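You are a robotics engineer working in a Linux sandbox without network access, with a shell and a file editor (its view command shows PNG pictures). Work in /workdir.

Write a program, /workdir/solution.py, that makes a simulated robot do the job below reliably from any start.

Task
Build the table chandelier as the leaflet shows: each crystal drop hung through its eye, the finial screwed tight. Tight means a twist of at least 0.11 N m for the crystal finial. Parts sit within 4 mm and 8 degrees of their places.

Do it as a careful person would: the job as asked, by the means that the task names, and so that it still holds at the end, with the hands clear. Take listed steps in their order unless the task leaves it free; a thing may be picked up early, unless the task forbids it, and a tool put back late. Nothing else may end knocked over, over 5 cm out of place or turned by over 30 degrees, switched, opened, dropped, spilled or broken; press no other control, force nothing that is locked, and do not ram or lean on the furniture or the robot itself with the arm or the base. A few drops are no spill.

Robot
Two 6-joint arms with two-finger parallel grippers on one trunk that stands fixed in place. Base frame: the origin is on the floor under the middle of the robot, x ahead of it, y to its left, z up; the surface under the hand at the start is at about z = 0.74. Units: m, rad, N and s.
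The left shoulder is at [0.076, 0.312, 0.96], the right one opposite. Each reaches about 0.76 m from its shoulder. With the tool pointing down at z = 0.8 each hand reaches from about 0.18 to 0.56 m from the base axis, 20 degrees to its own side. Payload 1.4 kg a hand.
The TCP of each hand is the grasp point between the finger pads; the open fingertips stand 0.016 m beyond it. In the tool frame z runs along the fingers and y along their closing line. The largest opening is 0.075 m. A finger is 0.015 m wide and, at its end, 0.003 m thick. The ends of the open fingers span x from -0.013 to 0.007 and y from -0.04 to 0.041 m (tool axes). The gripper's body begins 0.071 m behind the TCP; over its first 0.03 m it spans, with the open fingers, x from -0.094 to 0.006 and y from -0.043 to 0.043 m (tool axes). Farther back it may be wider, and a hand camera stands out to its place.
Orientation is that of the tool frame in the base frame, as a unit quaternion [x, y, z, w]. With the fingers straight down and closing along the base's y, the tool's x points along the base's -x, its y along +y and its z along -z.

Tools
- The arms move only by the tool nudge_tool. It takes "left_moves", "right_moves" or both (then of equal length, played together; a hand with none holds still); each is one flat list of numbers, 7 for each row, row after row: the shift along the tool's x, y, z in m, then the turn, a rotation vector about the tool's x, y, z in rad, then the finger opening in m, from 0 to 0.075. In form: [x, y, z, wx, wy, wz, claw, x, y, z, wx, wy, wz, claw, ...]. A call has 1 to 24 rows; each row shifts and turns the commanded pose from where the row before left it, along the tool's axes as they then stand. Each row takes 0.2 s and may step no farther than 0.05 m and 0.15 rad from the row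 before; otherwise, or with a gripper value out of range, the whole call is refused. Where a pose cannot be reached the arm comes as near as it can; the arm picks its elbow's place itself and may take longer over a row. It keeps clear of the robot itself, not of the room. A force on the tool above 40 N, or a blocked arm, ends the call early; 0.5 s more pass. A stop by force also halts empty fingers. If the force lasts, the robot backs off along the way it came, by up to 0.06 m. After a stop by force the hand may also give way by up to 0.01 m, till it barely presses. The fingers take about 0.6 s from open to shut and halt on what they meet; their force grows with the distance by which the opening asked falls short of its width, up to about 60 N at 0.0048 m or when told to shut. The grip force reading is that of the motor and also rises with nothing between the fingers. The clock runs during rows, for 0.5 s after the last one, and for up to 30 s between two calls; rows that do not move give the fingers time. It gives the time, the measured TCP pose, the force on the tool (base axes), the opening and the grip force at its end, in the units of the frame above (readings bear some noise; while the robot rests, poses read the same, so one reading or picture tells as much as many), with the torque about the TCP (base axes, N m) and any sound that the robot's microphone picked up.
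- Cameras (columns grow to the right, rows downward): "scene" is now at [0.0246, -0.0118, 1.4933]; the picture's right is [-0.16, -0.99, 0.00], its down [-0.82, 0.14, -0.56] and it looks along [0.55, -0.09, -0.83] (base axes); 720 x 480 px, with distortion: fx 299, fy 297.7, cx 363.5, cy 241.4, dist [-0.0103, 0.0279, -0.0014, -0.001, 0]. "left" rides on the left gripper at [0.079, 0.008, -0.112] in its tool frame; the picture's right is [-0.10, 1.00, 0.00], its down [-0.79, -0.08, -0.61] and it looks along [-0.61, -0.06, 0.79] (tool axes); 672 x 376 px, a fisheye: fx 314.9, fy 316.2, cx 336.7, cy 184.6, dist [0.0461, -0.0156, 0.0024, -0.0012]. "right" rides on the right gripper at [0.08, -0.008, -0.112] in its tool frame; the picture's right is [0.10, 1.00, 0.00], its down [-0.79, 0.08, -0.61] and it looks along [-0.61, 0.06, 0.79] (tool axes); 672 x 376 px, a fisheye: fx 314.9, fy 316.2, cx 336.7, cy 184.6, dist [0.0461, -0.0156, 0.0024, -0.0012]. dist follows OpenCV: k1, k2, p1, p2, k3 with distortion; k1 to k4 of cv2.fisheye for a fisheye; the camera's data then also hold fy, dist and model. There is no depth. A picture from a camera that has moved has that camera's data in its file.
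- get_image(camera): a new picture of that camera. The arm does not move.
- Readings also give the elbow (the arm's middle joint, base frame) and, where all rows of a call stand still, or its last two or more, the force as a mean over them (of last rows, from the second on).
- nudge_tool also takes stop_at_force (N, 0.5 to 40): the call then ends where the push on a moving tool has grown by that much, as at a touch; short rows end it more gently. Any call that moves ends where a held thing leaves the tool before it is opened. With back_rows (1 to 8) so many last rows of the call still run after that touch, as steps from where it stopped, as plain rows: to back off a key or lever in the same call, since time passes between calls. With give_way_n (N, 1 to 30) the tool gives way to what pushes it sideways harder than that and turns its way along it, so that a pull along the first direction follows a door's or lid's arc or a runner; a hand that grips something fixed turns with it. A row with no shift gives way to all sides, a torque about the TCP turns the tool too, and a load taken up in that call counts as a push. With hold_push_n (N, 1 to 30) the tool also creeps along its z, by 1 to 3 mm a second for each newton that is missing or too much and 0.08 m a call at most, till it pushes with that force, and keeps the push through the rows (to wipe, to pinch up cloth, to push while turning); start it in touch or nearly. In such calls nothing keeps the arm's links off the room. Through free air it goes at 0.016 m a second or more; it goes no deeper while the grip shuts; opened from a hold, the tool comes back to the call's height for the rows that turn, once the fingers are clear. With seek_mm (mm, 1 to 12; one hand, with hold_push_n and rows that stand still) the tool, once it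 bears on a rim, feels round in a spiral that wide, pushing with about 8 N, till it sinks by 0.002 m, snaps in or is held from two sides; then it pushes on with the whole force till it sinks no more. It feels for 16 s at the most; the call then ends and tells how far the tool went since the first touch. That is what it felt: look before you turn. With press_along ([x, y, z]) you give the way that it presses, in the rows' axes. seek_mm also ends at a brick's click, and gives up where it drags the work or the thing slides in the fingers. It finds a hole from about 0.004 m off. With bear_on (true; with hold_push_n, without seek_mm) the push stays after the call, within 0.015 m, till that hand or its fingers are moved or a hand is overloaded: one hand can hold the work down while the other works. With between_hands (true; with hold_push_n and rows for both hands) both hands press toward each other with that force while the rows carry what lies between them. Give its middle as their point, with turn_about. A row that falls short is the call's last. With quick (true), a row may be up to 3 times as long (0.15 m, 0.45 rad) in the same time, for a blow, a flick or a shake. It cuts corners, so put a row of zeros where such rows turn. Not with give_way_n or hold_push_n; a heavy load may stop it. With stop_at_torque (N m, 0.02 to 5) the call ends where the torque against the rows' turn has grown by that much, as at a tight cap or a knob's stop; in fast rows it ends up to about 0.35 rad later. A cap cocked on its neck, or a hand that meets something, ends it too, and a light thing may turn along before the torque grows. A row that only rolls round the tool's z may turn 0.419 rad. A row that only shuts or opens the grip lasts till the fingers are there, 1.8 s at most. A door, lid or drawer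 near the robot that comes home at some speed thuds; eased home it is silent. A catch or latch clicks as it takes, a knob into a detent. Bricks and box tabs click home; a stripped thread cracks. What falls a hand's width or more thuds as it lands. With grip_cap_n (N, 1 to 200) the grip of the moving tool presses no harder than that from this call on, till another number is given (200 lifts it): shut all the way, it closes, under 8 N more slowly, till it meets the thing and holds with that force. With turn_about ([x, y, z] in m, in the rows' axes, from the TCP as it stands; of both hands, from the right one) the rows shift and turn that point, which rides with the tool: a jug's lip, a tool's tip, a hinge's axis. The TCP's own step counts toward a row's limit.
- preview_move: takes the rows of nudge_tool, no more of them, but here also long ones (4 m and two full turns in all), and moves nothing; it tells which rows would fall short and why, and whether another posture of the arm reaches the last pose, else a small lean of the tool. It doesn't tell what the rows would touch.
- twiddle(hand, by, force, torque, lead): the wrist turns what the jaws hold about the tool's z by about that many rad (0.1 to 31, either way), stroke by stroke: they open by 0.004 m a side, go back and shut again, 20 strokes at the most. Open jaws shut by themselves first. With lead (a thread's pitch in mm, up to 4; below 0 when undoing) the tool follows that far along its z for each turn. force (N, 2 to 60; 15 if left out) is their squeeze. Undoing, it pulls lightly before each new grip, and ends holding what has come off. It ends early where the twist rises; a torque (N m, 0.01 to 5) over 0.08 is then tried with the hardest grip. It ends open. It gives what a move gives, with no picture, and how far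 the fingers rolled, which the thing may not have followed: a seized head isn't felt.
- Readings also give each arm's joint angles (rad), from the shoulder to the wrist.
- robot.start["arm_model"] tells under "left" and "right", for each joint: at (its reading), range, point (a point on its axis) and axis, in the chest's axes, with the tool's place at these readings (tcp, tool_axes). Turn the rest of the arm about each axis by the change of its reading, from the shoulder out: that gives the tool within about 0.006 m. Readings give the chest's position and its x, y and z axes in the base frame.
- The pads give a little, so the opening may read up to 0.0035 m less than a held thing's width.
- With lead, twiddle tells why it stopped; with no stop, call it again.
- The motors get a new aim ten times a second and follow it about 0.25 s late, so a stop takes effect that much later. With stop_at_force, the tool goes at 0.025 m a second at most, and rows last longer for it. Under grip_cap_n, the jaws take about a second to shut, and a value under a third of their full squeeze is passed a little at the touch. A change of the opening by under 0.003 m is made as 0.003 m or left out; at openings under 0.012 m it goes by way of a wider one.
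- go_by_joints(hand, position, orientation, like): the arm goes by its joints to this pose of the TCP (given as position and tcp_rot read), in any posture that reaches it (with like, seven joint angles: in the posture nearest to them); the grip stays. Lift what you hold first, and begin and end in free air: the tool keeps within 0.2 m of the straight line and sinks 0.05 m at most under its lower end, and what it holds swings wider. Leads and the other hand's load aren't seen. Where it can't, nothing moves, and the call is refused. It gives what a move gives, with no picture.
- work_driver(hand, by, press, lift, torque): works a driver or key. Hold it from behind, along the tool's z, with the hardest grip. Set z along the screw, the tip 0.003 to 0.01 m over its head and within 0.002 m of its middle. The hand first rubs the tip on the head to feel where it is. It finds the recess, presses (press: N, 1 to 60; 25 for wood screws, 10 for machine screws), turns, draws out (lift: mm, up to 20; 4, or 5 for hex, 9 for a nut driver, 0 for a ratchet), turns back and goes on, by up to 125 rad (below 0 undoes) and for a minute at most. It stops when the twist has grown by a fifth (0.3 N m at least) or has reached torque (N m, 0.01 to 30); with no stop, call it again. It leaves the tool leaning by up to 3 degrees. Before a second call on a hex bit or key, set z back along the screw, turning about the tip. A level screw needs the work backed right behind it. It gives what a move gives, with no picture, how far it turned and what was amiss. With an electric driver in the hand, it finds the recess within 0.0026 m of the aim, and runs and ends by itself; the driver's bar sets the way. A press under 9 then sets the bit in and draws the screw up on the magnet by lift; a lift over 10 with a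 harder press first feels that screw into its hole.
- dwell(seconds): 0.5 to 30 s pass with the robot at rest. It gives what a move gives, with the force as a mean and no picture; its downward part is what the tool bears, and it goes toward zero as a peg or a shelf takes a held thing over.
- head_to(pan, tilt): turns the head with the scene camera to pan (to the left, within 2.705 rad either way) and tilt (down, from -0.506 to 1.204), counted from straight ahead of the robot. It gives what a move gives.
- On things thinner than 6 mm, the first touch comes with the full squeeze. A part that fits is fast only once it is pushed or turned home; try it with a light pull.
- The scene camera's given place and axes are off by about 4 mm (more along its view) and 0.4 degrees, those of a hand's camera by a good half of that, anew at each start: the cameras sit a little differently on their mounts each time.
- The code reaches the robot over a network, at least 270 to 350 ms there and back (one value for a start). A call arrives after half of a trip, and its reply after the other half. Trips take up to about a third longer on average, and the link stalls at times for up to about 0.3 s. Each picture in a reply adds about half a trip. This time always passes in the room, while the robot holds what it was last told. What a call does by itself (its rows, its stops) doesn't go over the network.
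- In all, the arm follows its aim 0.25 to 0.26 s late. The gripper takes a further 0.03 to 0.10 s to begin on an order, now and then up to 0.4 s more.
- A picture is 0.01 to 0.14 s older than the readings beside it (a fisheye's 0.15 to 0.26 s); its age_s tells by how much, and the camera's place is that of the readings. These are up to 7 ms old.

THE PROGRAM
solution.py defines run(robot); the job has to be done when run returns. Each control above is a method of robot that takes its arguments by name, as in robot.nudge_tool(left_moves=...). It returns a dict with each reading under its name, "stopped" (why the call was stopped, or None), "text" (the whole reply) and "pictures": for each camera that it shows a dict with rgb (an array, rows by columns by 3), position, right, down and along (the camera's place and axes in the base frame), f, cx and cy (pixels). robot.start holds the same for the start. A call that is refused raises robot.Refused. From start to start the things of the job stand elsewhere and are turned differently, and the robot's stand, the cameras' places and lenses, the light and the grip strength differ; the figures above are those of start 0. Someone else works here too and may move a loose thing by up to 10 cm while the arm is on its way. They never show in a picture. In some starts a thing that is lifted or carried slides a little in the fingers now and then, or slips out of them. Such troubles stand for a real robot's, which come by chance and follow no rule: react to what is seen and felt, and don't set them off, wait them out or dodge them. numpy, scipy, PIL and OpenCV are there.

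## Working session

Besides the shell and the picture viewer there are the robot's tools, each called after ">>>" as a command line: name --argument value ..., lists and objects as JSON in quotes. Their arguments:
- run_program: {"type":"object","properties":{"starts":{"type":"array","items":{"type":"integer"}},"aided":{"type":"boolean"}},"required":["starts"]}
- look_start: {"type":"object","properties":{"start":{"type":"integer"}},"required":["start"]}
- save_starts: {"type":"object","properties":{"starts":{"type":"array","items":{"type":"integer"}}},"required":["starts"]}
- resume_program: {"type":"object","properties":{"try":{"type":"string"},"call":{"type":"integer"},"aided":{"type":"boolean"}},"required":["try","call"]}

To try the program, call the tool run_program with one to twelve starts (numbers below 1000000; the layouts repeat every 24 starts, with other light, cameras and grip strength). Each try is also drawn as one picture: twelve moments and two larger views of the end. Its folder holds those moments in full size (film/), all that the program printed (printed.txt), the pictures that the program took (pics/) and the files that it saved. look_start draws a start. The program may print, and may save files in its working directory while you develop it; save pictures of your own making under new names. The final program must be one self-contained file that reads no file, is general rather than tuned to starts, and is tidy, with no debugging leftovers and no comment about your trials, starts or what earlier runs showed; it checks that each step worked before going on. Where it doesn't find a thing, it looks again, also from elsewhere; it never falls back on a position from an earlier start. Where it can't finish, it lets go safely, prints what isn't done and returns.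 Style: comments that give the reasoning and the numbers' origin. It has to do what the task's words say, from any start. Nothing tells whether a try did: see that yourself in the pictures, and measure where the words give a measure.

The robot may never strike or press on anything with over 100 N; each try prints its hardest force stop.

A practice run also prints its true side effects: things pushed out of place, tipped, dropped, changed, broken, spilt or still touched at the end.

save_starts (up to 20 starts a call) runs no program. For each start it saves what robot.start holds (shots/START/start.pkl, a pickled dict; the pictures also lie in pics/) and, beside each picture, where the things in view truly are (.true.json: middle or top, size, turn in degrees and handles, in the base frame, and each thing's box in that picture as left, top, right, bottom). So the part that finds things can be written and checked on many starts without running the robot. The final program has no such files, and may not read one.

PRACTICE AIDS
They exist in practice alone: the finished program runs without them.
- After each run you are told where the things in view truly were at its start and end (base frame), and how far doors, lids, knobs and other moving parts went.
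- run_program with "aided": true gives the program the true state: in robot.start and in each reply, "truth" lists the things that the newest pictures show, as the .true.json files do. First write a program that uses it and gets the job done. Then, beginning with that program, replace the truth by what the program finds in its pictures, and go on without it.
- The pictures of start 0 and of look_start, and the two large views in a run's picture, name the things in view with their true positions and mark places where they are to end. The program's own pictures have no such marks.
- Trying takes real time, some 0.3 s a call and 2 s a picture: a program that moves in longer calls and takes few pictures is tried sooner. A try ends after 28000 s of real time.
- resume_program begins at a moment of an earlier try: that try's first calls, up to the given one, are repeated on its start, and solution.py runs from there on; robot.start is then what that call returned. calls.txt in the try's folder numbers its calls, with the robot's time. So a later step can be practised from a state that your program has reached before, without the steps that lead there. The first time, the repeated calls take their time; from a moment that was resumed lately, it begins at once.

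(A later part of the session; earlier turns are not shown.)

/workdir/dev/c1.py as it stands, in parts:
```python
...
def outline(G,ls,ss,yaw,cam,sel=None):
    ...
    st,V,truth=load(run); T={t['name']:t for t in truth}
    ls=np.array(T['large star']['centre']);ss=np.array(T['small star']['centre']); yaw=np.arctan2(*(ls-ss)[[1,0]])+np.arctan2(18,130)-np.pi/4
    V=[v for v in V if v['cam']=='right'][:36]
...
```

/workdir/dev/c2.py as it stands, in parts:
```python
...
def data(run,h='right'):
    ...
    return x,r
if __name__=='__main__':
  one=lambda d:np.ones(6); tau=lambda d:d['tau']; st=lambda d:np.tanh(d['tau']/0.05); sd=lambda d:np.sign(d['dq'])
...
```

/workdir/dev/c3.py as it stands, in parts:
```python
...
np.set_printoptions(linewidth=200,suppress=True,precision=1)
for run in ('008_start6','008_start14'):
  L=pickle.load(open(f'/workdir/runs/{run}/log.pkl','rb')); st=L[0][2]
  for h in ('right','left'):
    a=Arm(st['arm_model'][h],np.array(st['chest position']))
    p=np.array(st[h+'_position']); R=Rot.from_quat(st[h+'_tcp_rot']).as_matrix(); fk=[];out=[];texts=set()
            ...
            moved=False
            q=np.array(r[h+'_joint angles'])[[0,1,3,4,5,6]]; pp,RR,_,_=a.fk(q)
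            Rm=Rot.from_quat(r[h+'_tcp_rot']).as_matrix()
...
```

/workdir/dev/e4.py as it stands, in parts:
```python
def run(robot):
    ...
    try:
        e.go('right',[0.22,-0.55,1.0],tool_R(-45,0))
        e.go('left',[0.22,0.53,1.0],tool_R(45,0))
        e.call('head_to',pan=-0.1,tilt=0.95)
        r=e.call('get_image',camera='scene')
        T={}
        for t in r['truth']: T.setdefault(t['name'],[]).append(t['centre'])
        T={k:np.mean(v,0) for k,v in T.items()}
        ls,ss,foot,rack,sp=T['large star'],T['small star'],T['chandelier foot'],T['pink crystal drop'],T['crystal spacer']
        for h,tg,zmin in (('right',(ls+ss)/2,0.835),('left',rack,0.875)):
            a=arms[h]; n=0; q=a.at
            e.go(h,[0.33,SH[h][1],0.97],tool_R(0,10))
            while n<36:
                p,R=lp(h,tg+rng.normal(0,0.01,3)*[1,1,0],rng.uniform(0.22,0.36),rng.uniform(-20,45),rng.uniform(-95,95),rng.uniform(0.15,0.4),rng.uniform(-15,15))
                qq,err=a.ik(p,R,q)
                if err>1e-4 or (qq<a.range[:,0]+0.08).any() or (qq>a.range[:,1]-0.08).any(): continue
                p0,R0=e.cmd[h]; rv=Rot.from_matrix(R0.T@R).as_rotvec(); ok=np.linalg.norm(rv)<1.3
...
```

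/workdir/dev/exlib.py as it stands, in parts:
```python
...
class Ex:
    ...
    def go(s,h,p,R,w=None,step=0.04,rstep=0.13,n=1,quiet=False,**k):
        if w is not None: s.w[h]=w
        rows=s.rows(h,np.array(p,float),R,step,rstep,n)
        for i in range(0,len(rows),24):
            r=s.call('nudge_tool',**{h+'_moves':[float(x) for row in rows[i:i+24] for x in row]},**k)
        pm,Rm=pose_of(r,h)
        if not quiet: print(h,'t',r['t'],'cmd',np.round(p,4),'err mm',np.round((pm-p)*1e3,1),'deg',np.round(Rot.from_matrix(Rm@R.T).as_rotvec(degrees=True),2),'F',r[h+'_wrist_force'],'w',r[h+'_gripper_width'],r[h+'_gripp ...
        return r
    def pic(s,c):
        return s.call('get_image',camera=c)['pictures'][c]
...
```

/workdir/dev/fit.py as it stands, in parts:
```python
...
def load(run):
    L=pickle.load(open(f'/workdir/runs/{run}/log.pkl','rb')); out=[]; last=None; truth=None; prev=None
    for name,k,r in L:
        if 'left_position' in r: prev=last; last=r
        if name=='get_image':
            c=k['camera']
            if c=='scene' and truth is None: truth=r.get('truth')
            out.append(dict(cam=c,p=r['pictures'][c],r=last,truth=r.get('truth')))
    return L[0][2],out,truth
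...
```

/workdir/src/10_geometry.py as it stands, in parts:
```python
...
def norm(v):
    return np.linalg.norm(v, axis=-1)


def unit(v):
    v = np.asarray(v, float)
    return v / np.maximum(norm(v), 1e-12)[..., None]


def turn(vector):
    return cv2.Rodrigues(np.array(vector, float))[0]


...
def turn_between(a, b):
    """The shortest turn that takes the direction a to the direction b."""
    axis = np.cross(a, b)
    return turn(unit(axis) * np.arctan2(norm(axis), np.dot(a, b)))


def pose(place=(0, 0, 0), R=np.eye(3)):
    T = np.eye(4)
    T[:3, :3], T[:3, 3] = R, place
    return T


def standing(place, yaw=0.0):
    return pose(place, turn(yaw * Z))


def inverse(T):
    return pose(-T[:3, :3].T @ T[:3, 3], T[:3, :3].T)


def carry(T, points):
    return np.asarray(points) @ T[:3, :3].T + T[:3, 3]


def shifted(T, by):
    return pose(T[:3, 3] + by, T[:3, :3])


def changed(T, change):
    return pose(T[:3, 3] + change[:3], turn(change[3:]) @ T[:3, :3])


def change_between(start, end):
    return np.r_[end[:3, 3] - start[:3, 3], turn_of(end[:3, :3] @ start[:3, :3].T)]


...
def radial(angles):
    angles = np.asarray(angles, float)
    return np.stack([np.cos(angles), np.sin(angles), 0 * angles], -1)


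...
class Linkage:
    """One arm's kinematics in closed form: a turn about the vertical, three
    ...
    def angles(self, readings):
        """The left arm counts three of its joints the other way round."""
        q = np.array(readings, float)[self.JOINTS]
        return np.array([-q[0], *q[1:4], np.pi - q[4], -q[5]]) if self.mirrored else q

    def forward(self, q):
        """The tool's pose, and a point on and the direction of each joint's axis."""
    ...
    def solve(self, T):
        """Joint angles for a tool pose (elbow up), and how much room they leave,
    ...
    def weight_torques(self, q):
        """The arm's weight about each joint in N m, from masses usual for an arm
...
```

View /workdir/view/a.png

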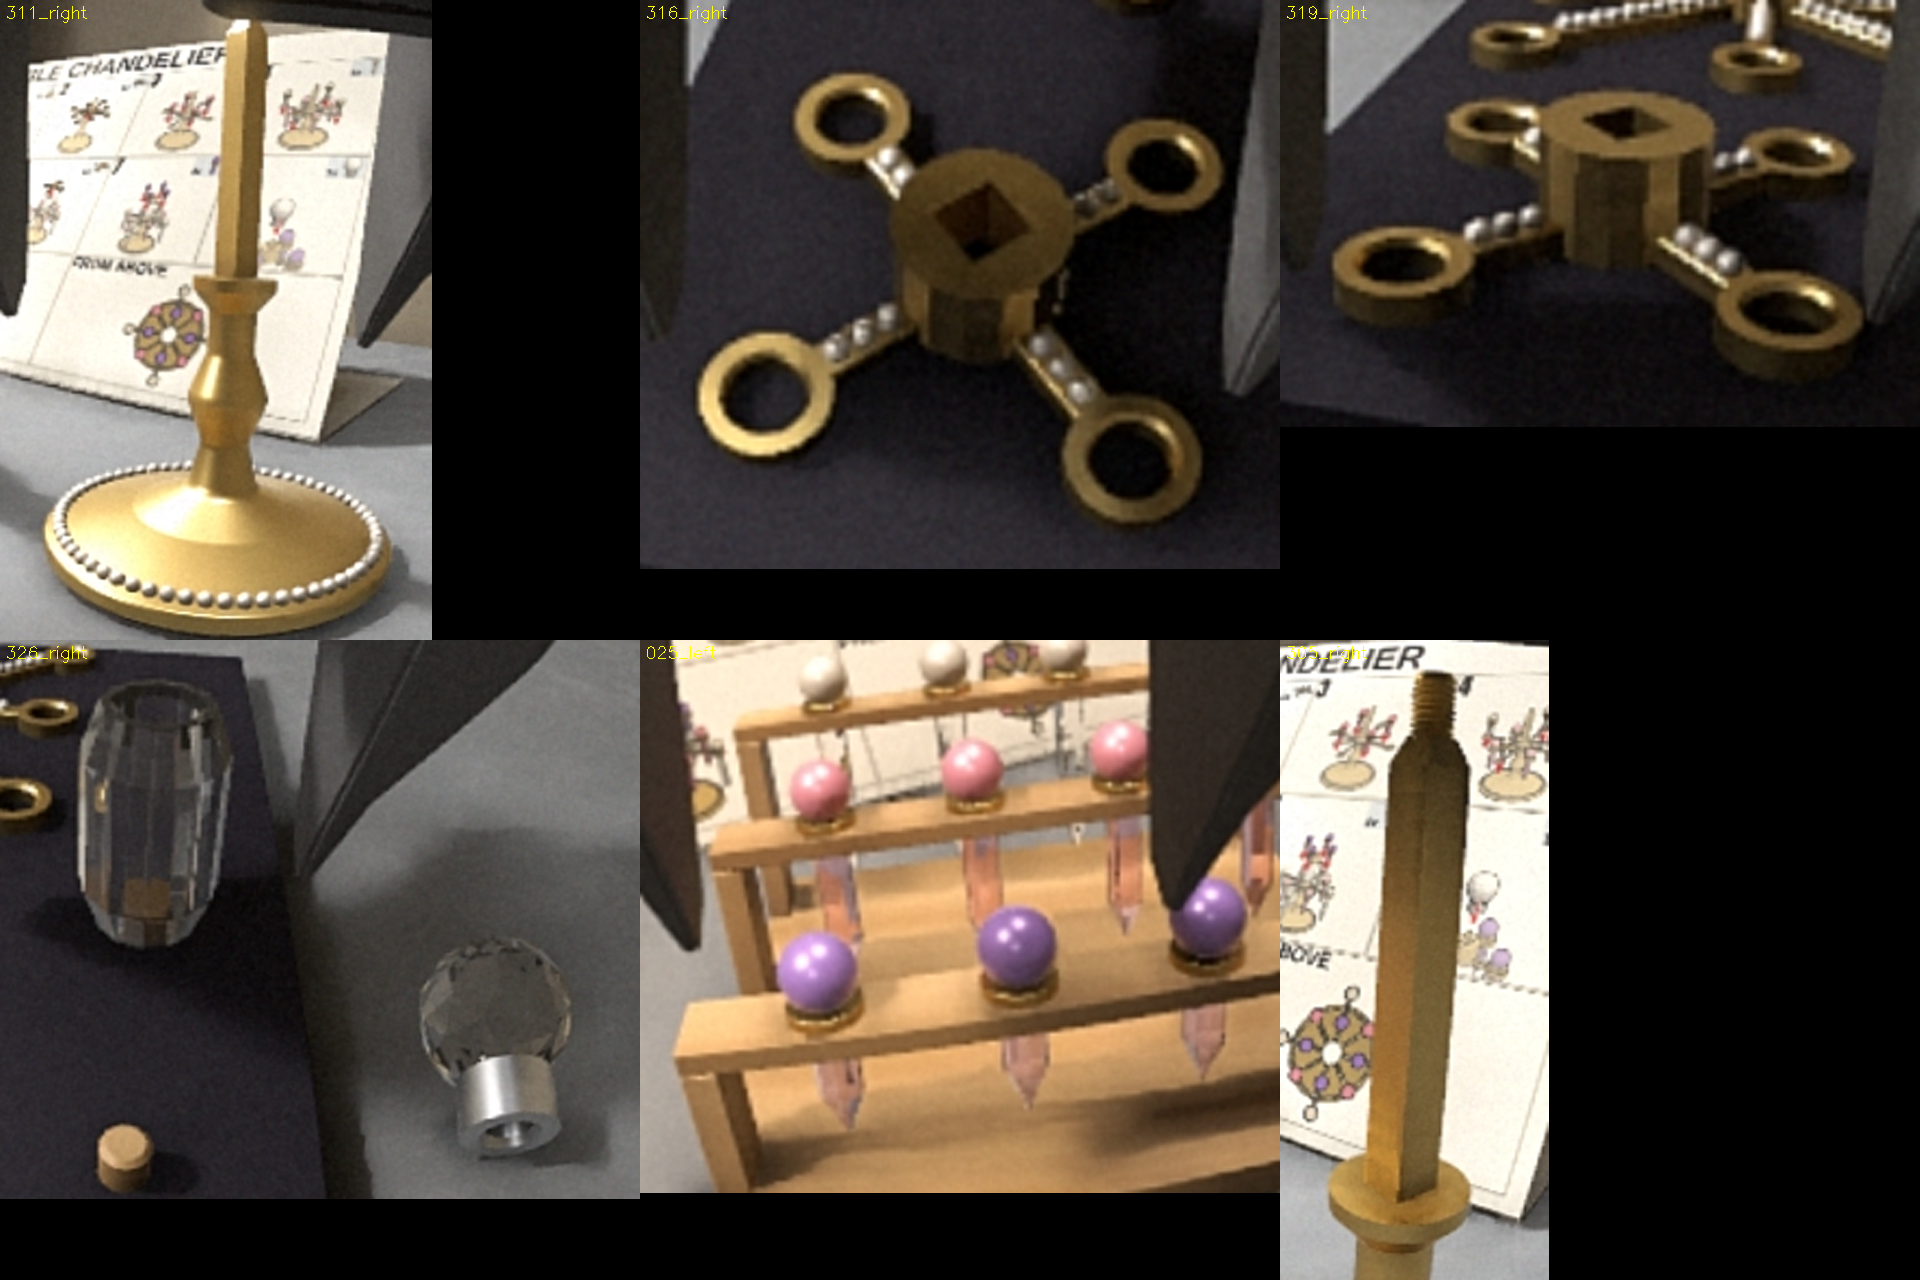

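```bash
cd /workdir/src
cat > 20_shapes.py <<'E'


# ---------------------------------------------------------------------------
# The things, each made of convex parts. The sizes are those of the kit and the
# gripper, measured in pictures; lists of sizes are in millimetres.
# ---------------------------------------------------------------------------

TABLE = 0.74
MAT_TOP = TABLE + 10 * MM

COLLAR_TOP = 100 * MM       # of the foot: the large star rests here
STEM_SIDE = 8 * MM
STEM_SHOULDER = 174 * MM    # where the square stem begins to taper to its thread
STEM_TOP = 191 * MM
HUB_HEIGHT, HUB_RADIUS = 18 * MM, 12 * MM
EYE_TOP, EYE_RADIUS, EYE_HOLE = 4 * MM, 9.5 * MM, 6 * MM
SPACER_HEIGHT, SPACER_RADIUS = 50 * MM, 14.5 * MM
BEAD_RADIUS = 8.6 * MM
BEAD_RISE = 11 * MM         # a drop's bead has its middle this high above what it hangs in
DROP_REACH = {"pink": 62.5 * MM, "clear": 78.5 * MM, "purple": 46 * MM}     # bead's middle to tip
FINIAL_RADIUS = 13 * MM
SLEEVE_RADIUS, SLEEVE_END = 7.5 * MM, 23 * MM       # the end as counted from the ball's middle
RACK_ROWS = {"purple": -75 * MM, "pink": 0.0, "clear": 75 * MM}
RACK_HOLES = np.array([-66, -22, 22, 66]) * MM
RACK_TIPS = 20 * MM         # the drops' tips hang this high above the table


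class Part:
    """A convex piece. `stuff` tells how its outline shows in a picture, `form`
    which simple solid stands in for it when clearances are reckoned, and
    `trust` how exactly its size is known (0: it only hides other parts)."""

    def __init__(self, stuff, form, points, at=np.eye(4), trust=1.0, hole=0.0):
        self.stuff, self.form, self.at, self.trust, self.hole = stuff, form, at, trust, hole
        self.points = np.array(points, float)
        low, high = self.points.min(0), self.points.max(0)
        self.middle, self.half = (low + high) / 2, (high - low) / 2

    def distance(self, points):
        """From points, given in the thing's frame, to this part."""
        local = np.abs(carry(inverse(self.at), points) - self.middle)
        if self.form == "ball":
            return norm(local) - self.half[2]
        if self.form == "round":
            beyond = np.c_[norm(local[:, :2]), local[:, 2]] - self.half[1:]
        else:
            beyond = local - self.half
        return norm(np.maximum(beyond, 0)) + np.minimum(beyond.max(1), 0)


def lathe(stuff, profile, place=(0, 0, 0), sides=32, form="round", **more):
    """A round part from its (radius, height) pairs in metres."""
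    ring = radial(np.arange(sides) * 2 * np.pi / sides)
    return Part(stuff, form, np.vstack([r * ring + z * Z for r, z in profile]), pose(place), **more)


def ball(stuff, radius, place=(0, 0, 0), **more):
    profile = [(radius * np.sin(a), radius * np.cos(a)) for a in np.linspace(0, np.pi, 17)]
    return lathe(stuff, profile, place, form="ball", **more)


def block(stuff, xs, ys, zs, at=np.eye(4), **more):
    return Part(stuff, "box", [(x, y, z) for x in xs for y in ys for z in zs], at, **more)


def mm(*values):
    return np.array(values, float) * MM


def foot_parts():
    side = np.array([-STEM_SIDE, STEM_SIDE]) / 2
    parts = [lathe("gold", mm((60, 0), (60, 5), (57, 8)), sides=64),
             lathe("white", mm((56, 8), (56, 11)), trust=0),
             lathe("gold", mm((51, 9), (26, 16), (11, 26)), trust=0),
             lathe("gold", mm((10, 26), (7, 38)), trust=0),
             lathe("gold", mm((7, 38), (12, 52), (7, 70)), trust=0),
             lathe("gold", mm((7, 70), (7, 95)), trust=0),
             lathe("gold", [(8 * MM, COLLAR_TOP - 6 * MM), (11 * MM, COLLAR_TOP - 3 * MM), (11 * MM, COLLAR_TOP)]),
             lathe("gold", [(5 * MM, STEM_SHOULDER), (3 * MM, STEM_TOP - 10 * MM)], trust=0),
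             lathe("gold", [(3 * MM, STEM_TOP - 10 * MM), (3 * MM, STEM_TOP)])]
    joints = np.linspace(COLLAR_TOP, STEM_SHOULDER, 5)      # in lengths, so that they sort by depth
    return parts + [block("gold", side, side, zs) for zs in zip(joints, joints[1:])]


def star_parts(eyes):
    parts = [lathe("gold", [(HUB_RADIUS, 0), (HUB_RADIUS, HUB_HEIGHT)])]
    for eye in eyes:
        parts.append(lathe("gold", [(EYE_RADIUS, 0), (EYE_RADIUS, EYE_TOP)], eye, hole=EYE_HOLE))
        parts.append(block("gold", (HUB_RADIUS, norm(eye) - EYE_RADIUS), mm(-2.5, 2.5), mm(0, 7),
                           standing((0, 0, 0), np.arctan2(eye[1], eye[0])), trust=0))
    return parts


def drop_parts(colour, place=(0, 0, 0), with_prism=False):
    """A drop about the middle of its bead. Its glass shows too faintly to be
    followed among other things, so it counts only when the drop is by itself."""
    reach = DROP_REACH[colour]
    return [ball({"clear": "white"}.get(colour, colour), BEAD_RADIUS, place),
            lathe("gold", [(8.5 * MM, -BEAD_RISE), (8.5 * MM, 2.5 * MM - BEAD_RISE)], place, trust=0),
            lathe("glass", [(4.3 * MM, -BEAD_RISE - 4 * MM), (4.3 * MM, 8 * MM - reach), (0, -reach)], place,
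                  trust=float(with_prism))]


def rack_place(colour, hole):
    return np.array([RACK_ROWS[colour], RACK_HOLES[hole], RACK_TIPS + DROP_REACH[colour]])


def rack_parts():
    parts = [block("wood", mm(-88, 88), mm(-96, 96), mm(0, 10), trust=0)]
    for colour, x in RACK_ROWS.items():
        top, xs = rack_place(colour, 0)[2] - BEAD_RISE, x + mm(-11, 11)
        parts.append(block("wood", xs, mm(-96, 96), (top - 6 * MM, top), trust=0))
        parts += [block("wood", xs, ys, (10 * MM, top - 6 * MM), trust=0) for ys in mm((-96, -86), (86, 96))]
    return parts


def spacer_parts():
    return [lathe("glass", [(10 * MM, 0), (SPACER_RADIUS, 12 * MM), (SPACER_RADIUS, 38 * MM), (10 * MM, SPACER_HEIGHT)])]


def finial_parts():
    """About the middle of its ball."""
    return [ball("glass", FINIAL_RADIUS),
            lathe("steel", [(SLEEVE_RADIUS, -SLEEVE_END), (SLEEVE_RADIUS, -11 * MM)])]


def gripper_parts(opening):
    """In the tool's frame. A finger is a wedge: straight on the camera's side,
    slanted on the far side. Rows are z, the far edge's x, and the inner and the
    outer face's distance from the opening."""
    rows = mm((16, -8, 0, 2.6), (-17, -27, 0.6, 6.5), (-53, -56, 1.5, 23), (-71, -94, 2, 23))
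    parts = [block("dark", mm(-94, 8), mm(-46, 46), mm(-92, -71), trust=0),
             block("dark", mm(-78, -10), mm(-34, 34), mm(-200, -92), trust=0)]
    for side in (-1, 1):
        for pair in zip(rows, rows[1:]):
            corners = [(x, side * (opening / 2 + y), z) for z, far, *ys in pair for x in (far, 7 * MM) for y in ys]
            parts.append(Part("dark", "box", corners))
    return parts + [block("dark", mm(-25, 10), (-opening / 2 - 23 * MM, 35 * MM - opening / 2), mm(-78, -66), trust=0)]


QUARTERS = radial(np.arange(4) * np.pi / 2)
EYES = {"pink": 54 * MM * QUARTERS @ turn(45 * DEG * Z).T,      # in their star's frame, whose
        "clear": 76 * MM * QUARTERS,                            # axes are those of its square hole
        "purple": 38 * MM * QUARTERS}
E
cat > 30_vision.py <<'E'


# ---------------------------------------------------------------------------
# Seeing: a thing's outline is drawn from its parts, looked for in the picture
# over a grid of poses, and then fitted to the picture's edges.
# ---------------------------------------------------------------------------

# The colour measure that falls across the outline of each stuff, going outward.
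# Outlines of other stuffs are sought as any edge of colour or brightness.
ANY, YELLOW, MAGENTA = range(3)
SHOWS_IN = {"gold": YELLOW, "wood": YELLOW, "pink": MAGENTA, "purple": MAGENTA}


def sample(image, pixels):
    """Interpolated values at an (n, m, 2) array of pixels; 0 outside the image."""
    return cv2.remap(image, pixels.astype(np.float32), None, cv2.INTER_LINEAR)


class Picture:
    def __init__(self, data, camera=None):
        self.focal = np.array([data["f"], data["fy"]])
        self.centre = np.array([data["cx"], data["cy"]])
        self.dist, self.fisheye = data["dist"], data["model"] == "fisheye"
        self.camera = camera if camera is not None else pose(
            data["position"], Rotation.from_matrix(np.c_[data["right"], data["down"], data["along"]]).as_matrix())
        self.rgb = data["rgb"].astype(np.float32)
        red, green, blue = cv2.split(self.rgb)
        # Colour measures are taken relative to the brightness, so that shade and
        # gleam change them little; the 25 keeps the grain of dark places down.
        light = (red + green + blue) / 3 + 25
        self.measures = {ANY: 0.6 * np.log(self.rgb + 25),
                         YELLOW: ((red + green) / 2 - blue) / light,
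                         MAGENTA: 1.5 * ((red + blue) / 2 - green) / light}
        self.clear = np.zeros(red.shape, np.uint8)      # 1 where the gripper hides nothing
        self.clear[4:-4, 4:-4] = 1
        self.fields = {}

    @property
    def eye(self):
        return self.camera[:3, 3]

    def project(self, points):
        x, y, z = np.moveaxis((points - self.eye) @ self.camera[:3, :3], -1, 0)
        k = self.dist
        if self.fisheye:
            r = np.hypot(x, y) + 1e-9
            a = np.arctan2(r, z)
            s = a * a
            gain = a * (1 + s * (k[0] + s * (k[1] + s * (k[2] + s * k[3])))) / r
            x, y = x * gain, y * gain
        else:
            x, y = np.clip([x, y] / np.maximum(z, 1e-3), -2, 2)
            s = x * x + y * y
            gain = 1 + s * (k[0] + s * (k[1] + s * k[4]))
            x, y = (x * gain + 2 * k[2] * x * y + k[3] * (s + 2 * x * x),
                    y * gain + 2 * k[3] * x * y + k[2] * (s + 2 * y * y))
        return np.stack([x, y], -1) * self.focal + self.centre

    def across(self, points, outward):
        """Pixels of outline points, the outward direction there, and pixels per metre along it."""
        pixels = self.project(points)
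        step = (self.project(points + 1e-4 * outward) - pixels) / 1e-4
        return pixels, unit(step), norm(step)

    def look_up(self, image, pixels):
        column, row = np.moveaxis(np.rint(pixels).astype(np.intp), -1, 0)
        return image[np.clip(row, 0, image.shape[0] - 1), np.clip(column, 0, image.shape[1] - 1)]

    def hide(self, parts, T, margin=3):
        cover = np.zeros_like(self.clear)
        for part in parts:
            paint(cover, [self.project(silhouette(part, T, self)[0])], 1)
        self.clear[cv2.dilate(cover, np.ones((2 * margin + 1,) * 2, np.uint8)) > 0] = 0

    def field(self, measure, blur):
        """The edges' directions as complex numbers of size up to 1, so that a faint
        edge counts nearly as much as a strong one. Edges that may go either way
        have their angle doubled: clutter then adds up to nothing for them too."""
        if (measure, blur) not in self.fields:
            smooth = cv2.GaussianBlur(self.measures[measure], (0, 0), max(0.7, 0.6 * blur))
            slope = -(cv2.Sobel(smooth, -1, 1, 0) + 1j * cv2.Sobel(smooth, -1, 0, 1)) / 8
            if measure == ANY:
                field = (slope ** 2).sum(2) / ((np.abs(slope) ** 2).sum(2) + (0.02 / blur) ** 2)
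            else:
                field = slope / np.hypot(np.abs(slope), 0.08 / blur)
            field = field * self.clear
            self.fields[measure, blur] = cv2.GaussianBlur(field.real, (0, 0), 0.4 * blur) \
                + 1j * cv2.GaussianBlur(field.imag, (0, 0), 0.4 * blur)
        return self.fields[measure, blur]


def paint(image, loops, value):
    cv2.fillPoly(image, [np.rint(8 * loop).astype(np.int32) for loop in loops if len(loop)], value, shift=3)


def silhouette(part, T, picture, spacing=3.0):
    """Points round a part's outline, `spacing` pixels apart, and the outward directions."""
    points = carry(T @ part.at, part.points) - picture.eye
    middle = points.mean(0)
    flat = points @ turn_between(Z, middle)
    hull = cv2.convexHull((flat[:, :2] / np.maximum(flat[:, 2:], 1e-3)).astype(np.float32), returnPoints=False).ravel()
    loop = points[np.r_[hull, hull[0]]]
    along = np.r_[0, np.cumsum(norm(np.diff(unit(loop), axis=0)))]
    count = max(8, int(along[-1] * picture.focal[0] / spacing))
    where = np.interp((np.arange(count) + 0.5) * along[-1] / count, along, np.arange(len(loop)))
    first = np.minimum(where.astype(int), len(hull) - 1)
    side = loop[first + 1] - loop[first]
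    points = loop[first] + (where - first)[:, None] * side
    outward = unit(np.cross(points, side))
    return points + picture.eye, outward * -np.sign(outward @ middle)[:, None]


def opening_outline(part, T, picture, spacing=3.0):
    """The same for what is seen through a ring: the near half of its hole's upper
    edge and the far half of its lower edge, as far as neither hides the other."""
    T = T @ part.at
    eye, height = carry(inverse(T), picture.eye), 2 * part.half[2]
    overlap = height * norm(eye[:2]) / max(eye[2], 1e-6) / (2 * part.hole)
    if overlap > 0.7:
        return np.empty((0, 3)), np.empty((0, 3))
    count = max(3, int(2 * np.arccos(overlap) * part.hole * picture.focal[0] / norm(eye) / spacing))
    arc = radial(np.arctan2(eye[1], eye[0]) + np.arccos(overlap) * np.linspace(-1, 1, count + 2)[1:-1])
    points = np.vstack([part.hole * arc + height * Z, -part.hole * arc])
    inward = unit(np.cross(points - eye, np.cross(Z, points)))
    inward *= -np.sign(np.sum(inward[:, :2] * points[:, :2], 1))[:, None]
    return carry(T, points), inward @ T[:3, :3].T


class Outline:
    """The stretches of a thing's outline that should show in a picture, in the
    thing's frame. All parts, with those of `others` (pairs of parts and pose),
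    are painted from far to near; a stretch counts where nothing covers it and
    what lies behind it is of another stuff."""

    def __init__(self, picture, parts, T, others=(), spacing=3.0):
        drawn = [(part, T, True) for part in parts]
        drawn += [(part, where, False) for more, where in others for part in more]
        drawn.sort(key=lambda item: -norm(carry(item[1] @ item[0].at, item[0].middle) - picture.eye))
        layers, stuffs, found = np.zeros(picture.clear.shape, np.int16), [""], []
        for part, where, own in drawn:
            loops = [silhouette(part, where, picture, spacing)]
            if part.hole:
                loops.append(opening_outline(part, where, picture, spacing))
            if part.stuff != "glass" or own and part.trust:
                paint(layers, [picture.project(points) for points, _ in loops], len(stuffs))
            if own and part.trust:
                found += [np.c_[points, outward, np.tile([len(stuffs), SHOWS_IN.get(part.stuff, ANY), part.trust],
                                                         (len(points), 1))] for points, outward in loops]
            stuffs.append(part.stuff)
        found, stuffs = np.vstack(found), np.array(stuffs)
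        layer = found[:, 6].astype(int)
        pixels, normals, _ = picture.across(found[:, :3], found[:, 3:6])
        inside, outside = (picture.look_up(layers, pixels + step * normals) for step in (-1.5, 2.0))
        found = found[(inside <= layer) & (outside <= layer) & ((stuffs[outside] != stuffs[layer]) | (outside == layer))]
        self.points, self.outward = carry(inverse(T), found[:, :3]), found[:, 3:6] @ T[:3, :3]
        self.measure, self.trust = found[:, 7].astype(int), found[:, 8]

    def at(self, T):
        return carry(T, self.points), self.outward @ T[:3, :3].T

    def scores(self, picture, T, shifts, blur, most=120):
        """How well the picture's edges bear the outline out (1: fully) for each shift."""
        points, outward = self.at(T)
        chosen = np.unique(np.linspace(0, len(points) - 1, min(most, len(points))).astype(int))
        total = np.zeros(len(shifts))
        for measure in np.unique(self.measure[chosen]):
            some = chosen[self.measure[chosen] == measure]
            pixels, normals, _ = picture.across(points[some] + shifts[:, None], outward[some])
            direction = (normals[..., 0] - 1j * normals[..., 1]) ** (2 if measure == ANY else 1)
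            total += (picture.look_up(picture.field(measure, blur), pixels) * direction).real.sum(1)
        return total / max(len(chosen), 1)

    def edges(self, picture, T, reach):
        """For each point: how many pixels outward the best edge within `reach` lies, its
        strength, how the point's pixel goes with a change of pose, and whether it's in view."""
        points, outward = self.at(T)
        pixels, normals, scale = picture.across(points, outward)
        steps = np.arange(-reach - 1.5, reach + 1.6, 0.5)
        lines = pixels[:, None] + steps[:, None] * normals[:, None]
        falls = np.zeros((len(points), len(steps) - 4))
        for measure in np.unique(self.measure):
            values = sample(picture.measures[measure], lines[self.measure == measure])
            fall = values[:, :-4] - values[:, 4:]
            falls[self.measure == measure] = norm(fall) if measure == ANY else fall
        steps = steps[3:-3]
        before, here, after = falls[:, :-2], falls[:, 1:-1], falls[:, 2:]
        peaks = np.where((here >= before) & (here > after), here, 0)
        best = np.arange(len(points)), np.argmax(peaks * np.exp(-0.4 * (steps / reach) ** 2), 1)
        fine = 0.25 * (before - after)[best] / np.minimum((before - 2 * here + after)[best], -1e-6)
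        offsets = steps[best[1]] + np.clip(fine, -0.25, 0.25)
        in_view = picture.look_up(picture.clear, pixels) > 0
        slopes = scale[:, None] * np.c_[outward, np.cross(points - T[:3, 3], outward)]
        return offsets, np.maximum(peaks[best], 0), slopes, in_view


class Fit:
    """The pose that best agrees with the picture's edges and with what was known
    before (`expected`, with covariance `doubt`), begun from `start`.
    `share` is the part of the outline in view that has an edge within a pixel."""

    def __init__(self, picture, parts, expected, doubt, start=None, others=(), reaches=(4, 2.5, 1.5, 1.5)):
        self.pose, self.doubt = expected if start is None else start, doubt
        self.share = self.count = 0
        # A seventh unknown: blur makes all of an outline look up to half a pixel fatter or thinner.
        known = np.zeros((7, 7))
        known[:6, :6], known[6, 6] = np.linalg.inv(doubt), 1 / 0.4 ** 2
        for round_, reach in enumerate(reaches):
            if round_ < 2:
                self.outline = Outline(picture, parts, self.pose, others)
            if len(self.outline.points) < 6:
                return
            offsets, strength, slopes, in_view = self.outline.edges(picture, self.pose, reach)
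            slopes = np.c_[slopes, np.ones(len(slopes))]
            sure = in_view * self.outline.trust * np.clip(strength / 0.15, 0, 1) ** 2
            # An edge is good to a third of a pixel; neighbours err alike, so that all
            # together count as no more than some thirty independent ones.
            sure = sure / 0.33 ** 2 / max(3, sure.sum() / 30)
            off = np.r_[change_between(expected, self.pose), 0]
            change = np.zeros(7)
            for width in np.geomspace(reach, 0.35 * reach, 4):
                weights = sure / (1 + ((offsets - slopes @ change) / width) ** 2) ** 2
                normal = known + slopes.T @ (weights[:, None] * slopes)
                change = np.linalg.solve(normal, slopes.T @ (weights * offsets) - known @ off)
            self.pose, self.doubt = changed(self.pose, change[:6]), np.linalg.inv(normal)[:6, :6]
        agreed = in_view & (strength > 0.05) & (np.abs(offsets - slopes @ change) < 1)
        self.count, self.share = agreed.sum(), agreed.sum() / max(in_view.sum(), 1)


def grid(reach, step):
    """Level shifts, `step` apart, within `reach` (one number, or one for x and one for y)."""
    xs, ys = (step * np.arange(-int(r / step), int(r / step) + 1) for r in np.broadcast_to(reach, 2))
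    return np.stack(np.meshgrid(xs, ys, [0.0]), -1).reshape(-1, 3)


def search(picture, parts, poses, shifts, step, keep=1, apart=0.02):
    """The best of all `poses` moved by all `shifts` (which lie `step` apart), as a list
    of up to `keep` pairs of score and pose, no two nearer than `apart`."""
    blur = max(1.0, round(1.4 * step * picture.focal[0] / norm(poses[0][:3, 3] - picture.eye)) / 2)
    scores = np.array([Outline(picture, parts, T).scores(picture, T, shifts, blur) for T in poses])
    which, scores, best = scores.argmax(0), scores.max(0), []
    while len(best) < keep and scores.max() > 0:
        k = scores.argmax()
        best.append((scores[k], shifted(poses[which[k]], shifts[k])))
        scores[norm(shifts - shifts[k]) < apart] = 0
    return best


def spread(shift, turn_):
    """A covariance from the standard deviations of a shift (mm) and a turn (degrees)."""
    return np.diag(np.r_[np.broadcast_to(shift, 3) * MM, np.broadcast_to(turn_, 3) * DEG] ** 2)
E
cat > /workdir/dev/lib.py <<'E'
import glob,pickle,sys,time,json,os
for f in sorted(glob.glob('/workdir/src/[0-8]*.py')): exec(compile(open(f).read(),f,'exec'))
np.set_printoptions(linewidth=200,suppress=True,precision=2)
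def load(run):
    L=pickle.load(open(f'/workdir/runs/{run}/log.pkl','rb')); out=[]; last=None; truth=None; hist=[]
    for name,k,r in L:
        if 'left_position' in r: last=r; hist.append(r)
        if name=='get_image':
            c=k['camera']
            if c=='scene' and truth is None: truth=r.get('truth')
            out.append(dict(cam=c,p=r['pictures'][c],r=last,truth=r.get('truth'),hist=hist)); hist=[]
    return L[0][2],out,truth
def draw(pic,items,box=None,scale=3,label='',gamma=0.7):
    """items: (outline, pose, colour)"""
    im=(255*(pic.rgb/255)**gamma).astype(np.uint8)[...,::-1]
    pts=[pic.project(o.at(T)[0]) if hasattr(o,'at') else pic.project(carry(T,o)) for o,T,c in items]
    H,W=im.shape[:2]
    if box is None:
        a=np.vstack(pts); a=a[(a[:,0]>0)&(a[:,0]<W)&(a[:,1]>0)&(a[:,1]<H)]
        box=(0,0,W,H) if not len(a) else (max(0,int(a[:,0].min())-15),max(0,int(a[:,1].min())-15),min(W,int(a[:,0].max())+15),min(H,int(a[:,1].max())+15))
    x0,y0,x1,y1=box
    if scale>20: scale=scale/max(x1-x0,y1-y0)
    im=cv2.resize(np.ascontiguousarray(im[y0:y1,x0:x1]),None,fx=scale,fy=scale,interpolation=cv2.INTER_CUBIC)
    for p,(o,T,c) in zip(pts,items):
        ok=pic.look_up(pic.clear,p)
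        for (u,v),k in zip((p-[x0,y0]+0.5)*scale-0.5,ok):
            cv2.circle(im,(int(u*8),int(v*8)),8,c if k else (128,128,128),-1,cv2.LINE_AA,3)
    if pic.fisheye: im=im[::-1,::-1].copy()
    cv2.putText(im,label,(4,16),0,0.5,(0,255,255),1)
    return im
def sheet(ims,cols,out='/workdir/view/a.png'):
    H=max(i.shape[0] for i in ims);W=max(i.shape[1] for i in ims)
    ims=[cv2.copyMakeBorder(i,0,H-i.shape[0],0,W-i.shape[1],0) for i in ims]
    while len(ims)%cols: ims.append(np.zeros_like(ims[0]))
    cv2.imwrite(out,np.vstack([np.hstack(ims[i:i+cols]) for i in range(0,len(ims),cols)]))
E
cat > /workdir/src/40_belief.py <<'E'


# ---------------------------------------------------------------------------
# Knowing where things are. The arms' readings are off by millimetres and
# degrees, so one Kalman filter estimates each arm's errors together with the
# things' poses; every picture improves both.
# ---------------------------------------------------------------------------

def camera_mount(side):
    """A hand camera's nominal pose in the tool's frame (side: 1 left, -1 right)."""
    R = turn(-side * 5.56 * DEG * np.array([-0.61, 0, 0.79])) @ turn(-37.7 * DEG * Y) @ turn(-90 * DEG * -Z)
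    return pose(mm(79.5, side * 7.9, -112), R)


class Belief:
    def __init__(self):
        self.values, self.doubt = np.zeros(0), np.zeros((0, 0))

    def add(self, deviations):
        """New unknowns with these standard deviations; returns their indices."""
        known, count = len(self.values), len(deviations)
        self.values = np.r_[self.values, np.zeros(count)]
        self.doubt = np.pad(self.doubt, (0, count))
        self.doubt[known:, known:] = np.diag(np.square(deviations))
        return np.arange(known, known + count)

    def fade(self, indices, kept, doubt):
        """Keep only a share of these unknowns, and add new doubt about them."""
        self.values[indices] *= kept
        self.doubt[indices] *= kept
        self.doubt[:, indices] *= kept
        self.doubt[np.ix_(indices, indices)] += doubt
E
cd /workdir; python - <<'E'
exec(open('dev/lib.py').read())
for v in ([-28.4424,-31.3419,91.7604],[-30.57,-27.69,81.094]):
    R=turn(np.array(v)*DEG); print(R, Rotation.from_matrix(R).as_euler('ZYZ',degrees=True))
E
```

```text
[[-0.1  -0.79 -0.61]
 [ 1.   -0.08 -0.06]
 [-0.   -0.61  0.79]] [-174.43   37.73  -89.98]
[[ 0.1  -0.79 -0.61]
 [ 1.    0.08  0.06]
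 [-0.   -0.61  0.79]] [174.37  37.73 -89.97]
```

```bash
cd /workdir/src
cat > 40_belief.py <<'E'


# ---------------------------------------------------------------------------
# Knowing where things are. The arms' readings are off by millimetres and
# degrees, so one Kalman filter estimates each arm's errors together with the
# things' poses, and every picture improves both.
# ---------------------------------------------------------------------------

class Belief:
    def __init__(self):
        self.values, self.doubt = np.zeros(0), np.zeros((0, 0))

    def add(self, deviations, values=0.0):
        """New unknowns with these standard deviations; returns their indices."""
        known, count = len(self.values), len(deviations)
        self.values = np.r_[self.values, np.broadcast_to(values, count)]
        self.doubt = np.pad(self.doubt, (0, count))
        self.doubt[known:, known:] = np.diag(np.square(deviations))
        return np.arange(known, known + count)

    def fade(self, indices, kept, doubt):
        """Keep only a share of these unknowns, and add new doubt about them."""
        self.values[indices] *= kept
        self.doubt[indices] *= kept
        self.doubt[:, indices] *= kept
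        self.doubt[np.ix_(indices, indices)] += doubt


class ArmModel:
    """Where an arm's tool and camera truly are at given readings. A joint's true
    angle is its reading, plus an offset, plus sag under the arm's weight, less
    its backlash in the direction it last went, plus a remainder that is only
    valid near the present posture."""

    DRIFT = 0.0015      # rad: the size of that remainder
    STEP = 0.0006       # rad: readings come in steps of 0.1 degrees

    def __init__(self, name, start, belief):
        self.name, self.belief = name, belief
        self.linkage = Linkage(start["arm_model"][name], np.array(start["chest position"]))
        self.side = 1 if name == "left" else -1
        # The camera's nominal place and axes on the gripper, from the robot's description.
        self.nominal_mount = pose(mm(79.5, 7.9 * self.side, -112), Rotation.from_euler(
            "ZYZ", [180 + 5.6 * self.side, 37.73, -90], degrees=True).as_matrix())
        self.offset = belief.add(np.full(6, 0.04))
        self.sag = belief.add([1e-5, 0.003, 0.003, 0.015, 0.015, 1e-5])
        self.backlash = belief.add(np.full(6, 0.002), [0.0025, 0.001, 0, 0, 0.0025, 0.0015])
        self.remainder = belief.add(np.full(6, self.DRIFT))
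        self.mount_error = belief.add(np.r_[mm(2, 2, 3), np.full(3, 0.25 * DEG)])
        self.base_error = belief.add(mm(4, 4, 4))
        self.q = self.linkage.angles(start[name + "_joint angles"])
        self.last_way = np.zeros(6)     # -1 to 1: where each joint stands within its backlash

    def moved_to(self, q):
        self.last_way = self.way_after(self.last_way, q - self.q)
        kept = np.exp(-norm(q - self.q) / 0.6)
        self.belief.fade(self.remainder, kept, (1 - kept ** 2) * self.DRIFT ** 2 * np.eye(6))
        self.q = q

    @staticmethod
    def way_after(way, step):
        return np.clip(way + step / 0.003, -1, 1)

    def errors(self, q, way):
        v = self.belief.values
        return v[self.offset] + v[self.sag] * self.linkage.weight_torques(q) - v[self.backlash] * way + v[self.remainder]

    def solve(self, T):
        """True joint angles for a true tool pose, and the room that the readings then have."""
        q, room = self.linkage.solve(shifted(T, -self.belief.values[self.base_error]))
        read = q - self.belief.values[self.offset]
        return q, min(room, (read - self.linkage.limits[:, 0]).min(), (self.linkage.limits[:, 1] - read).min())

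    def frames(self):
        T, points, axes = self.linkage.forward(self.q + self.errors(self.q, self.last_way))
        shift = self.belief.values[self.base_error]
        return shifted(T, shift), points + shift, axes

    @property
    def tool(self):
        return self.frames()[0]

    @property
    def mount(self):
        error = self.belief.values[self.mount_error]
        return self.nominal_mount @ pose(error[:3], turn(error[3:]))

    @property
    def camera(self):
        return self.tool @ self.mount

    def slopes(self, place, of_arm=True):
        """How a frame at `place` that rides on the camera changes with each unknown."""
        T, points, axes = self.frames()
        camera = T @ self.mount
        slopes, R = np.zeros((6, len(self.belief.values))), camera[:3, :3]
        slopes[:, self.mount_error] = np.block([[R, np.cross(R.T, place - camera[:3, 3]).T], [0 * R, R]])
        if of_arm:
            joints = np.c_[np.cross(axes, place - points), axes].T
            slopes[:, self.offset] = slopes[:, self.remainder] = joints
            slopes[:, self.sag] = joints * self.linkage.weight_torques(self.q)
            slopes[:, self.backlash] = -joints * self.last_way
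            slopes[:3, self.base_error] = np.eye(3)
        return slopes


class Thing:
    """A rigid thing whose pose is among the belief's unknowns."""

    def __init__(self, name, parts, belief):
        self.name, self.parts, self.belief = name, parts, belief
        self.error = belief.add(np.ones(6))
        self.guess = None

    def put(self, T, doubt):
        self.guess = T
        self.belief.fade(self.error, 0.0, doubt)

    @property
    def pose(self):
        return changed(self.guess, self.belief.values[self.error])

    @property
    def place(self):
        return self.pose[:3, 3]


class Sighting:
    """What the belief expects of a thing in an arm's picture, and the way to
    take in what was found there."""

    def __init__(self, arm, thing):
        self.arm, self.thing = arm, thing
        self.expected = self.seen_pose()
        slopes = -arm.slopes(self.expected[:3, 3], of_arm=thing is not None)
        if thing is not None:
            slopes[:, thing.error] = np.eye(6)
        self.shared = arm.belief.doubt @ slopes.T
        self.explained = slopes @ self.shared
        joints = slopes[:, arm.offset]
        self.doubt = self.explained + arm.STEP ** 2 * joints @ joints.T + spread(0.1, 0.03)

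    def seen_pose(self):
        """With no thing, the sighting is of the arm's own fingers."""
        return self.arm.tool if self.thing is None else self.thing.pose

    def take_in(self, fit):
        belief, weight = self.arm.belief, np.linalg.inv(self.doubt)
        gain = self.shared @ weight
        aim = changed(self.expected, self.explained @ weight @ change_between(self.expected, fit.pose))
        aim = inverse(self.arm.camera) @ aim
        for _ in range(3):      # the first corrections are too large for one linear step
            belief.values += gain @ change_between(self.seen_pose(), self.arm.camera @ aim)
        belief.doubt -= gain @ (self.doubt - fit.doubt) @ gain.T
        belief.doubt = (belief.doubt + belief.doubt.T) / 2
E
cat > /workdir/dev/k1.py <<'E'
exec(open('/workdir/dev/lib.py').read())
def things_from_truth(truth,B):
    T={}
    for t in truth: T.setdefault(t['name'],[]).append(np.array(t['centre']))
    m={k:np.mean(v,0) for k,v in T.items()}
    ls,ss=m['large star'],m['small star']; yaw=np.arctan2(*(ls-ss)[[1,0]])+np.arctan2(18,130)-np.pi/4
    W={}
    def add(n,parts,p,z,yaw,sy=2):
        W[n]=Thing(n,parts,B); W[n].put(standing(np.r_[p[:2],z],yaw),spread((1,1,0.3),(0.05,0.05,sy)))
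    add('large',star_parts(np.vstack([EYES['pink'],EYES['clear']])),ls,MAT_TOP,yaw)
    add('small',star_parts(EYES['purple']),ss,MAT_TOP,yaw)
    d=m['clear crystal drop']-m['purple crystal drop']
    add('rack',rack_parts()+[p for c in RACK_ROWS for k in range(4) for p in drop_parts(c,rack_place(c,k))],m['pink crystal drop'],TABLE,np.arctan2(d[1],d[0]))
    add('foot',foot_parts(),m['chandelier foot'],TABLE,np.radians([t['yaw'] for t in truth if 'foot' in t['name']][0]))
    return W
def replay(run,show=(),verbose=True,names=None,nmax=36):
    st,V,truth=load(run); B=Belief(); A={h:ArmModel(h,st,B) for h in ('left','right')}; W=things_from_truth(truth,B)
    ims=[];cnt={'left':0,'right':0};inn={'left':[],'right':[]};rec=[]
    for v in V:
        for r in v['hist']:
            for h,a in A.items(): a.moved_to(a.linkage.angles(r[h+'_joint angles']))
        h=v['cam']
        if h=='scene' or cnt[h]>=nmax: continue
        a=A[h]; pic=Picture(v['p'],a.camera); pic.hide(gripper_parts(v['r'][h+'_gripper_width']),a.tool); items=[]
        for n in (names or {'right':('large','small'),'left':('rack',)})[h]:
            t0=time.time(); pic.camera=a.camera
            s=Sighting(a,W[n]); start=None; sd=np.sqrt(np.diag(s.doubt)); sc=0
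            if sd[:3].max()>0.002:
                poses=[changed(s.expected,np.r_[0,0,0,0,0,y]) for y in np.arange(-2,2.1)*min(sd[5],0.06)]
                sc,start=search(pic,W[n].parts,poses,grid(min(3.5*sd[:2].max(),0.06),0.003),0.003)[0]
            f=Fit(pic,W[n].parts,s.expected,s.doubt,start)
            d=change_between(s.expected,f.pose)
            if verbose: print(h,cnt[h],n,'sd',sd[:3]*1e3,'d',d[:3]*1e3,d[3:]/DEG,'post',np.sqrt(np.diag(f.doubt))[:3]*1e3,'sc %.2f share %.2f n %d t %.2f'%(sc,f.share,f.count,time.time()-t0))
            if f.share>0.5 and f.count>30:
                rec.append((h,n,pic,inverse(pic.camera)@f.pose,cnt[h]))
                if (h,cnt[h]) in show: ims.append(draw(pic,[(f.outline,f.pose,(0,255,0))],scale=620,label=f'{h}{cnt[h]} {f.share:.2f}'))
                s.take_in(f)
                if cnt[h]>=8: inn[h].append(d)
        cnt[h]+=1
    if ims: sheet(ims,3)
    for h,a in A.items():
        if not inn[h]: continue
        print(run,h,len(inn[h]),'innov',np.sqrt(np.mean(np.square(inn[h]),0))*[1e3,1e3,1e3,57.3,57.3,57.3])
        x=B.values*1e3; print('   off',x[a.offset],'sag',x[a.sag][1:5],'back',x[a.backlash],'\n   mount',x[a.mount_error],'base',x[a.base_error])
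    return B,A,W,rec
if __name__=='__main__':
    replay('008_start6',show=[('right',0),('right',5),('left',0),('left',3)],nmax=10)
E
cd /workdir; python dev/k1.py
```

```text
right 0 large sd [26.67 25.26 28.57] d [4.86 1.94 5.7 ] [-0.38 -1.06  1.78] post [0.36 0.32 0.7 ] sc 0.56 share 0.87 n 166 t 0.26
right 0 small sd [1.57 3.43 1.3 ] d [-0.12 -5.2  -0.25] [ 0.03 -0.05  2.21] post [0.18 0.39 0.91] sc 0.34 share 0.45 n 62 t 0.03
right 1 large sd [3.61 2.44 3.94] d [-0.17  3.27  1.08] [ 0.13 -0.   -0.03] post [0.3  0.2  0.53] sc 0.79 share 0.85 n 200 t 0.06
right 1 small sd [1.54 2.62 1.06] d [-0.4  -2.97 -0.61] [-0.08 -0.03  0.67] post [0.15 0.28 0.75] sc 0.49 share 0.38 n 61 t 0.03
right 2 large sd [1.65 1.76 2.08] d [-0.15 -0.05 -0.98] [ 0.08  0.08 -0.04] post [0.33 0.19 0.6 ] sc 0.63 share 0.89 n 146 t 0.05
right 2 small sd [1.55 2.52 1.01] d [0.47 0.16 0.24] [ 0.03 -0.01 -0.33] post [0.17 0.21 0.7 ] sc 0.68 share 0.64 n 82 t 0.03
right 3 large sd [2.01 3.47 3.  ] d [ 0.53 -0.19  1.01] [-0.29 -0.26  0.08] post [0.54 0.73 0.45] sc 0.57 share 0.74 n 108 t 0.06
right 3 small sd [0.9  1.08 0.82] d [-0.33 -1.43 -2.39] [-0.01 -0.19  0.05] post [0.26 0.86 0.52] sc 0.00 share 0.69 n 70 t 0.01
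right 4 large sd [2.26 2.11 1.81] d [-2.63 -0.22 -2.43] [ 0.06  0.36 -0.05] post [0.44 0.16 0.48] sc 0.68 share 0.94 n 176 t 0.05
right 4 small sd [0.81 0.67 0.81] d [0.16 1.05 0.1 ] [ 0.04 -0.03  0.03] post [0.22 0.13 0.52] sc 0.00 share 0.64 n 105 t 0.01
right 5 large sd [1.7  1.7  1.43] d [-0.63 -0.37 -1.22] [ 0.12  0.17 -0.06] post [0.42 0.3  0.49] sc 0.00 share 0.97 n 166 t 0.01
right 5 small sd [0.73 0.68 0.72] d [0.29 0.61 0.03] [ 0.05 -0.02  0.03] post [0.28 0.34 0.61] sc 0.00 share 0.92 n 57 t 0.01
right 6 large sd [1.88 2.04 1.36] d [1.52 0.41 0.01] [ 0.06 -0.16 -0.01] post [0.23 0.41 0.43] sc 0.69 share 0.93 n 178 t 0.05
right 6 small sd [0.64 0.69 0.7 ] d [-0.08  0.23  0.25] [-0.04  0.02 -0.02] post [0.14 0.44 0.47] sc 0.00 share 0.87 n 110 t 0.01
right 7 large sd [1.27 1.13 1.14] d [-1.77 -0.18 -0.89] [-0.02  0.26  0.02] post [0.21 0.21 0.35] sc 0.00 share 0.92 n 200 t 0.01
right 7 small sd [0.59 0.56 0.61] d [-0.16  0.55  0.12] [ 0.04  0.04 -0.08] post [0.1  0.24 0.42] sc 0.00 share 0.74 n 89 t 0.01
right 8 large sd [1.57 1.18 1.42] d [0.97 0.43 0.74] [ 0.06 -0.12 -0.02] post [0.34 0.17 0.37] sc 0.00 share 0.90 n 205 t 0.02
right 8 small sd [0.65 0.51 0.63] d [-0.11  0.66  0.68] [0.06 0.   0.04] post [0.21 0.2  0.48] sc 0.00 share 0.79 n 69 t 0.01
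right 9 large sd [1.08 1.18 1.16] d [ 0.18 -0.19  0.12] [ 0.01 -0.03 -0.03] post [0.24 0.13 0.36] sc 0.00 share 0.89 n 197 t 0.01
right 9 small sd [0.57 0.5  0.58] d [0.12 0.37 0.19] [ 0.03 -0.03  0.02] post [0.16 0.14 0.49] sc 0.00 share 0.72 n 61 t 0.01
left 0 rack sd [24.37 27.66 21.9 ] d [  7.95 -19.96   1.1 ] [-1.6  -0.33  1.12] post [0.64 0.62 0.45] sc 0.44 share 0.56 n 78 t 0.31
left 1 rack sd [2.76 3.42 1.78] d [9.85 4.68 4.47] [-0.13 -1.51  0.21] post [0.47 0.53 0.6 ] sc 0.45 share 0.72 n 87 t 0.11
left 2 rack sd [5.57 4.05 7.4 ] d [-6.93  6.69  5.73] [-0.02 -1.38  0.49] post [0.78 0.3  0.26] sc 0.47 share 0.90 n 154 t 0.13
left 3 rack sd [1.68 1.29 1.4 ] d [ 0.8  -1.75  0.11] [-0.14 -0.14  0.31] post [0.35 0.34 0.34] sc 0.00 share 0.67 n 108 t 0.02
left 4 rack sd [2.38 1.78 1.86] d [ 2.61 -4.9   0.66] [-0.27 -0.37 -0.32] post [0.4  0.3  0.39] sc 0.65 share 0.87 n 167 t 0.11
left 5 rack sd [2.86 2.5  1.91] d [-9.92 -4.55 -6.8 ] [ 1.82  1.56 -0.88] post [0.27 0.49 0.24] sc 0.42 share 0.85 n 137 t 0.12
left 6 rack sd [1.78 1.71 1.03] d [-0.88 -1.41 -0.3 ] [ 0.13 -0.   -0.32] post [0.29 0.35 0.39] sc 0.00 share 0.98 n 120 t 0.02
left 7 rack sd [1.91 1.28 1.11] d [-0.56 -0.21 -0.27] [-0.01  0.08 -0.01] post [0.64 0.37 0.65] sc 0.00 share 0.18 n 26 t 0.02
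left 8 rack sd [1.77 1.23 1.5 ] d [ 1.03 -0.1  -0.33] [-0.06 -0.03  0.06] post [0.47 0.22 0.36] sc 0.00 share 0.89 n 159 t 0.02
left 9 rack sd [1.21 1.26 1.03] d [0.67 0.74 0.45] [-0.03 -0.11  0.23] post [0.31 0.35 0.34] sc 0.00 share 0.60 n 88 t 0.02
008_start6 left 2 innov [0.87 0.53 0.4  0.05 0.08 0.17]
   off [-10.08  51.49 -39.65  88.63  -1.61 -25.77] sag [ -5.89  -0.17   3.67 -28.67] back [ 3.1   3.75 -0.25 -2.66  0.12 -0.06] 
   mount [ 3.56  1.54  4.15 -4.86  1.33 -1.56] base [ 4.42  0.16 -9.58]
008_start6 right 4 innov [0.5  0.44 0.52 0.04 0.06 0.03]
   off [-0.   12.12 -8.82 24.53  0.31 37.9 ] sag [-0.74  0.35  1.03 -9.58] back [ 1.78  0.86 -0.48  0.83  1.46  2.09] 
   mount [ 0.94 -0.58  1.23 -4.22  0.36  0.13] base [ 2.59 -1.13 -1.96]
```

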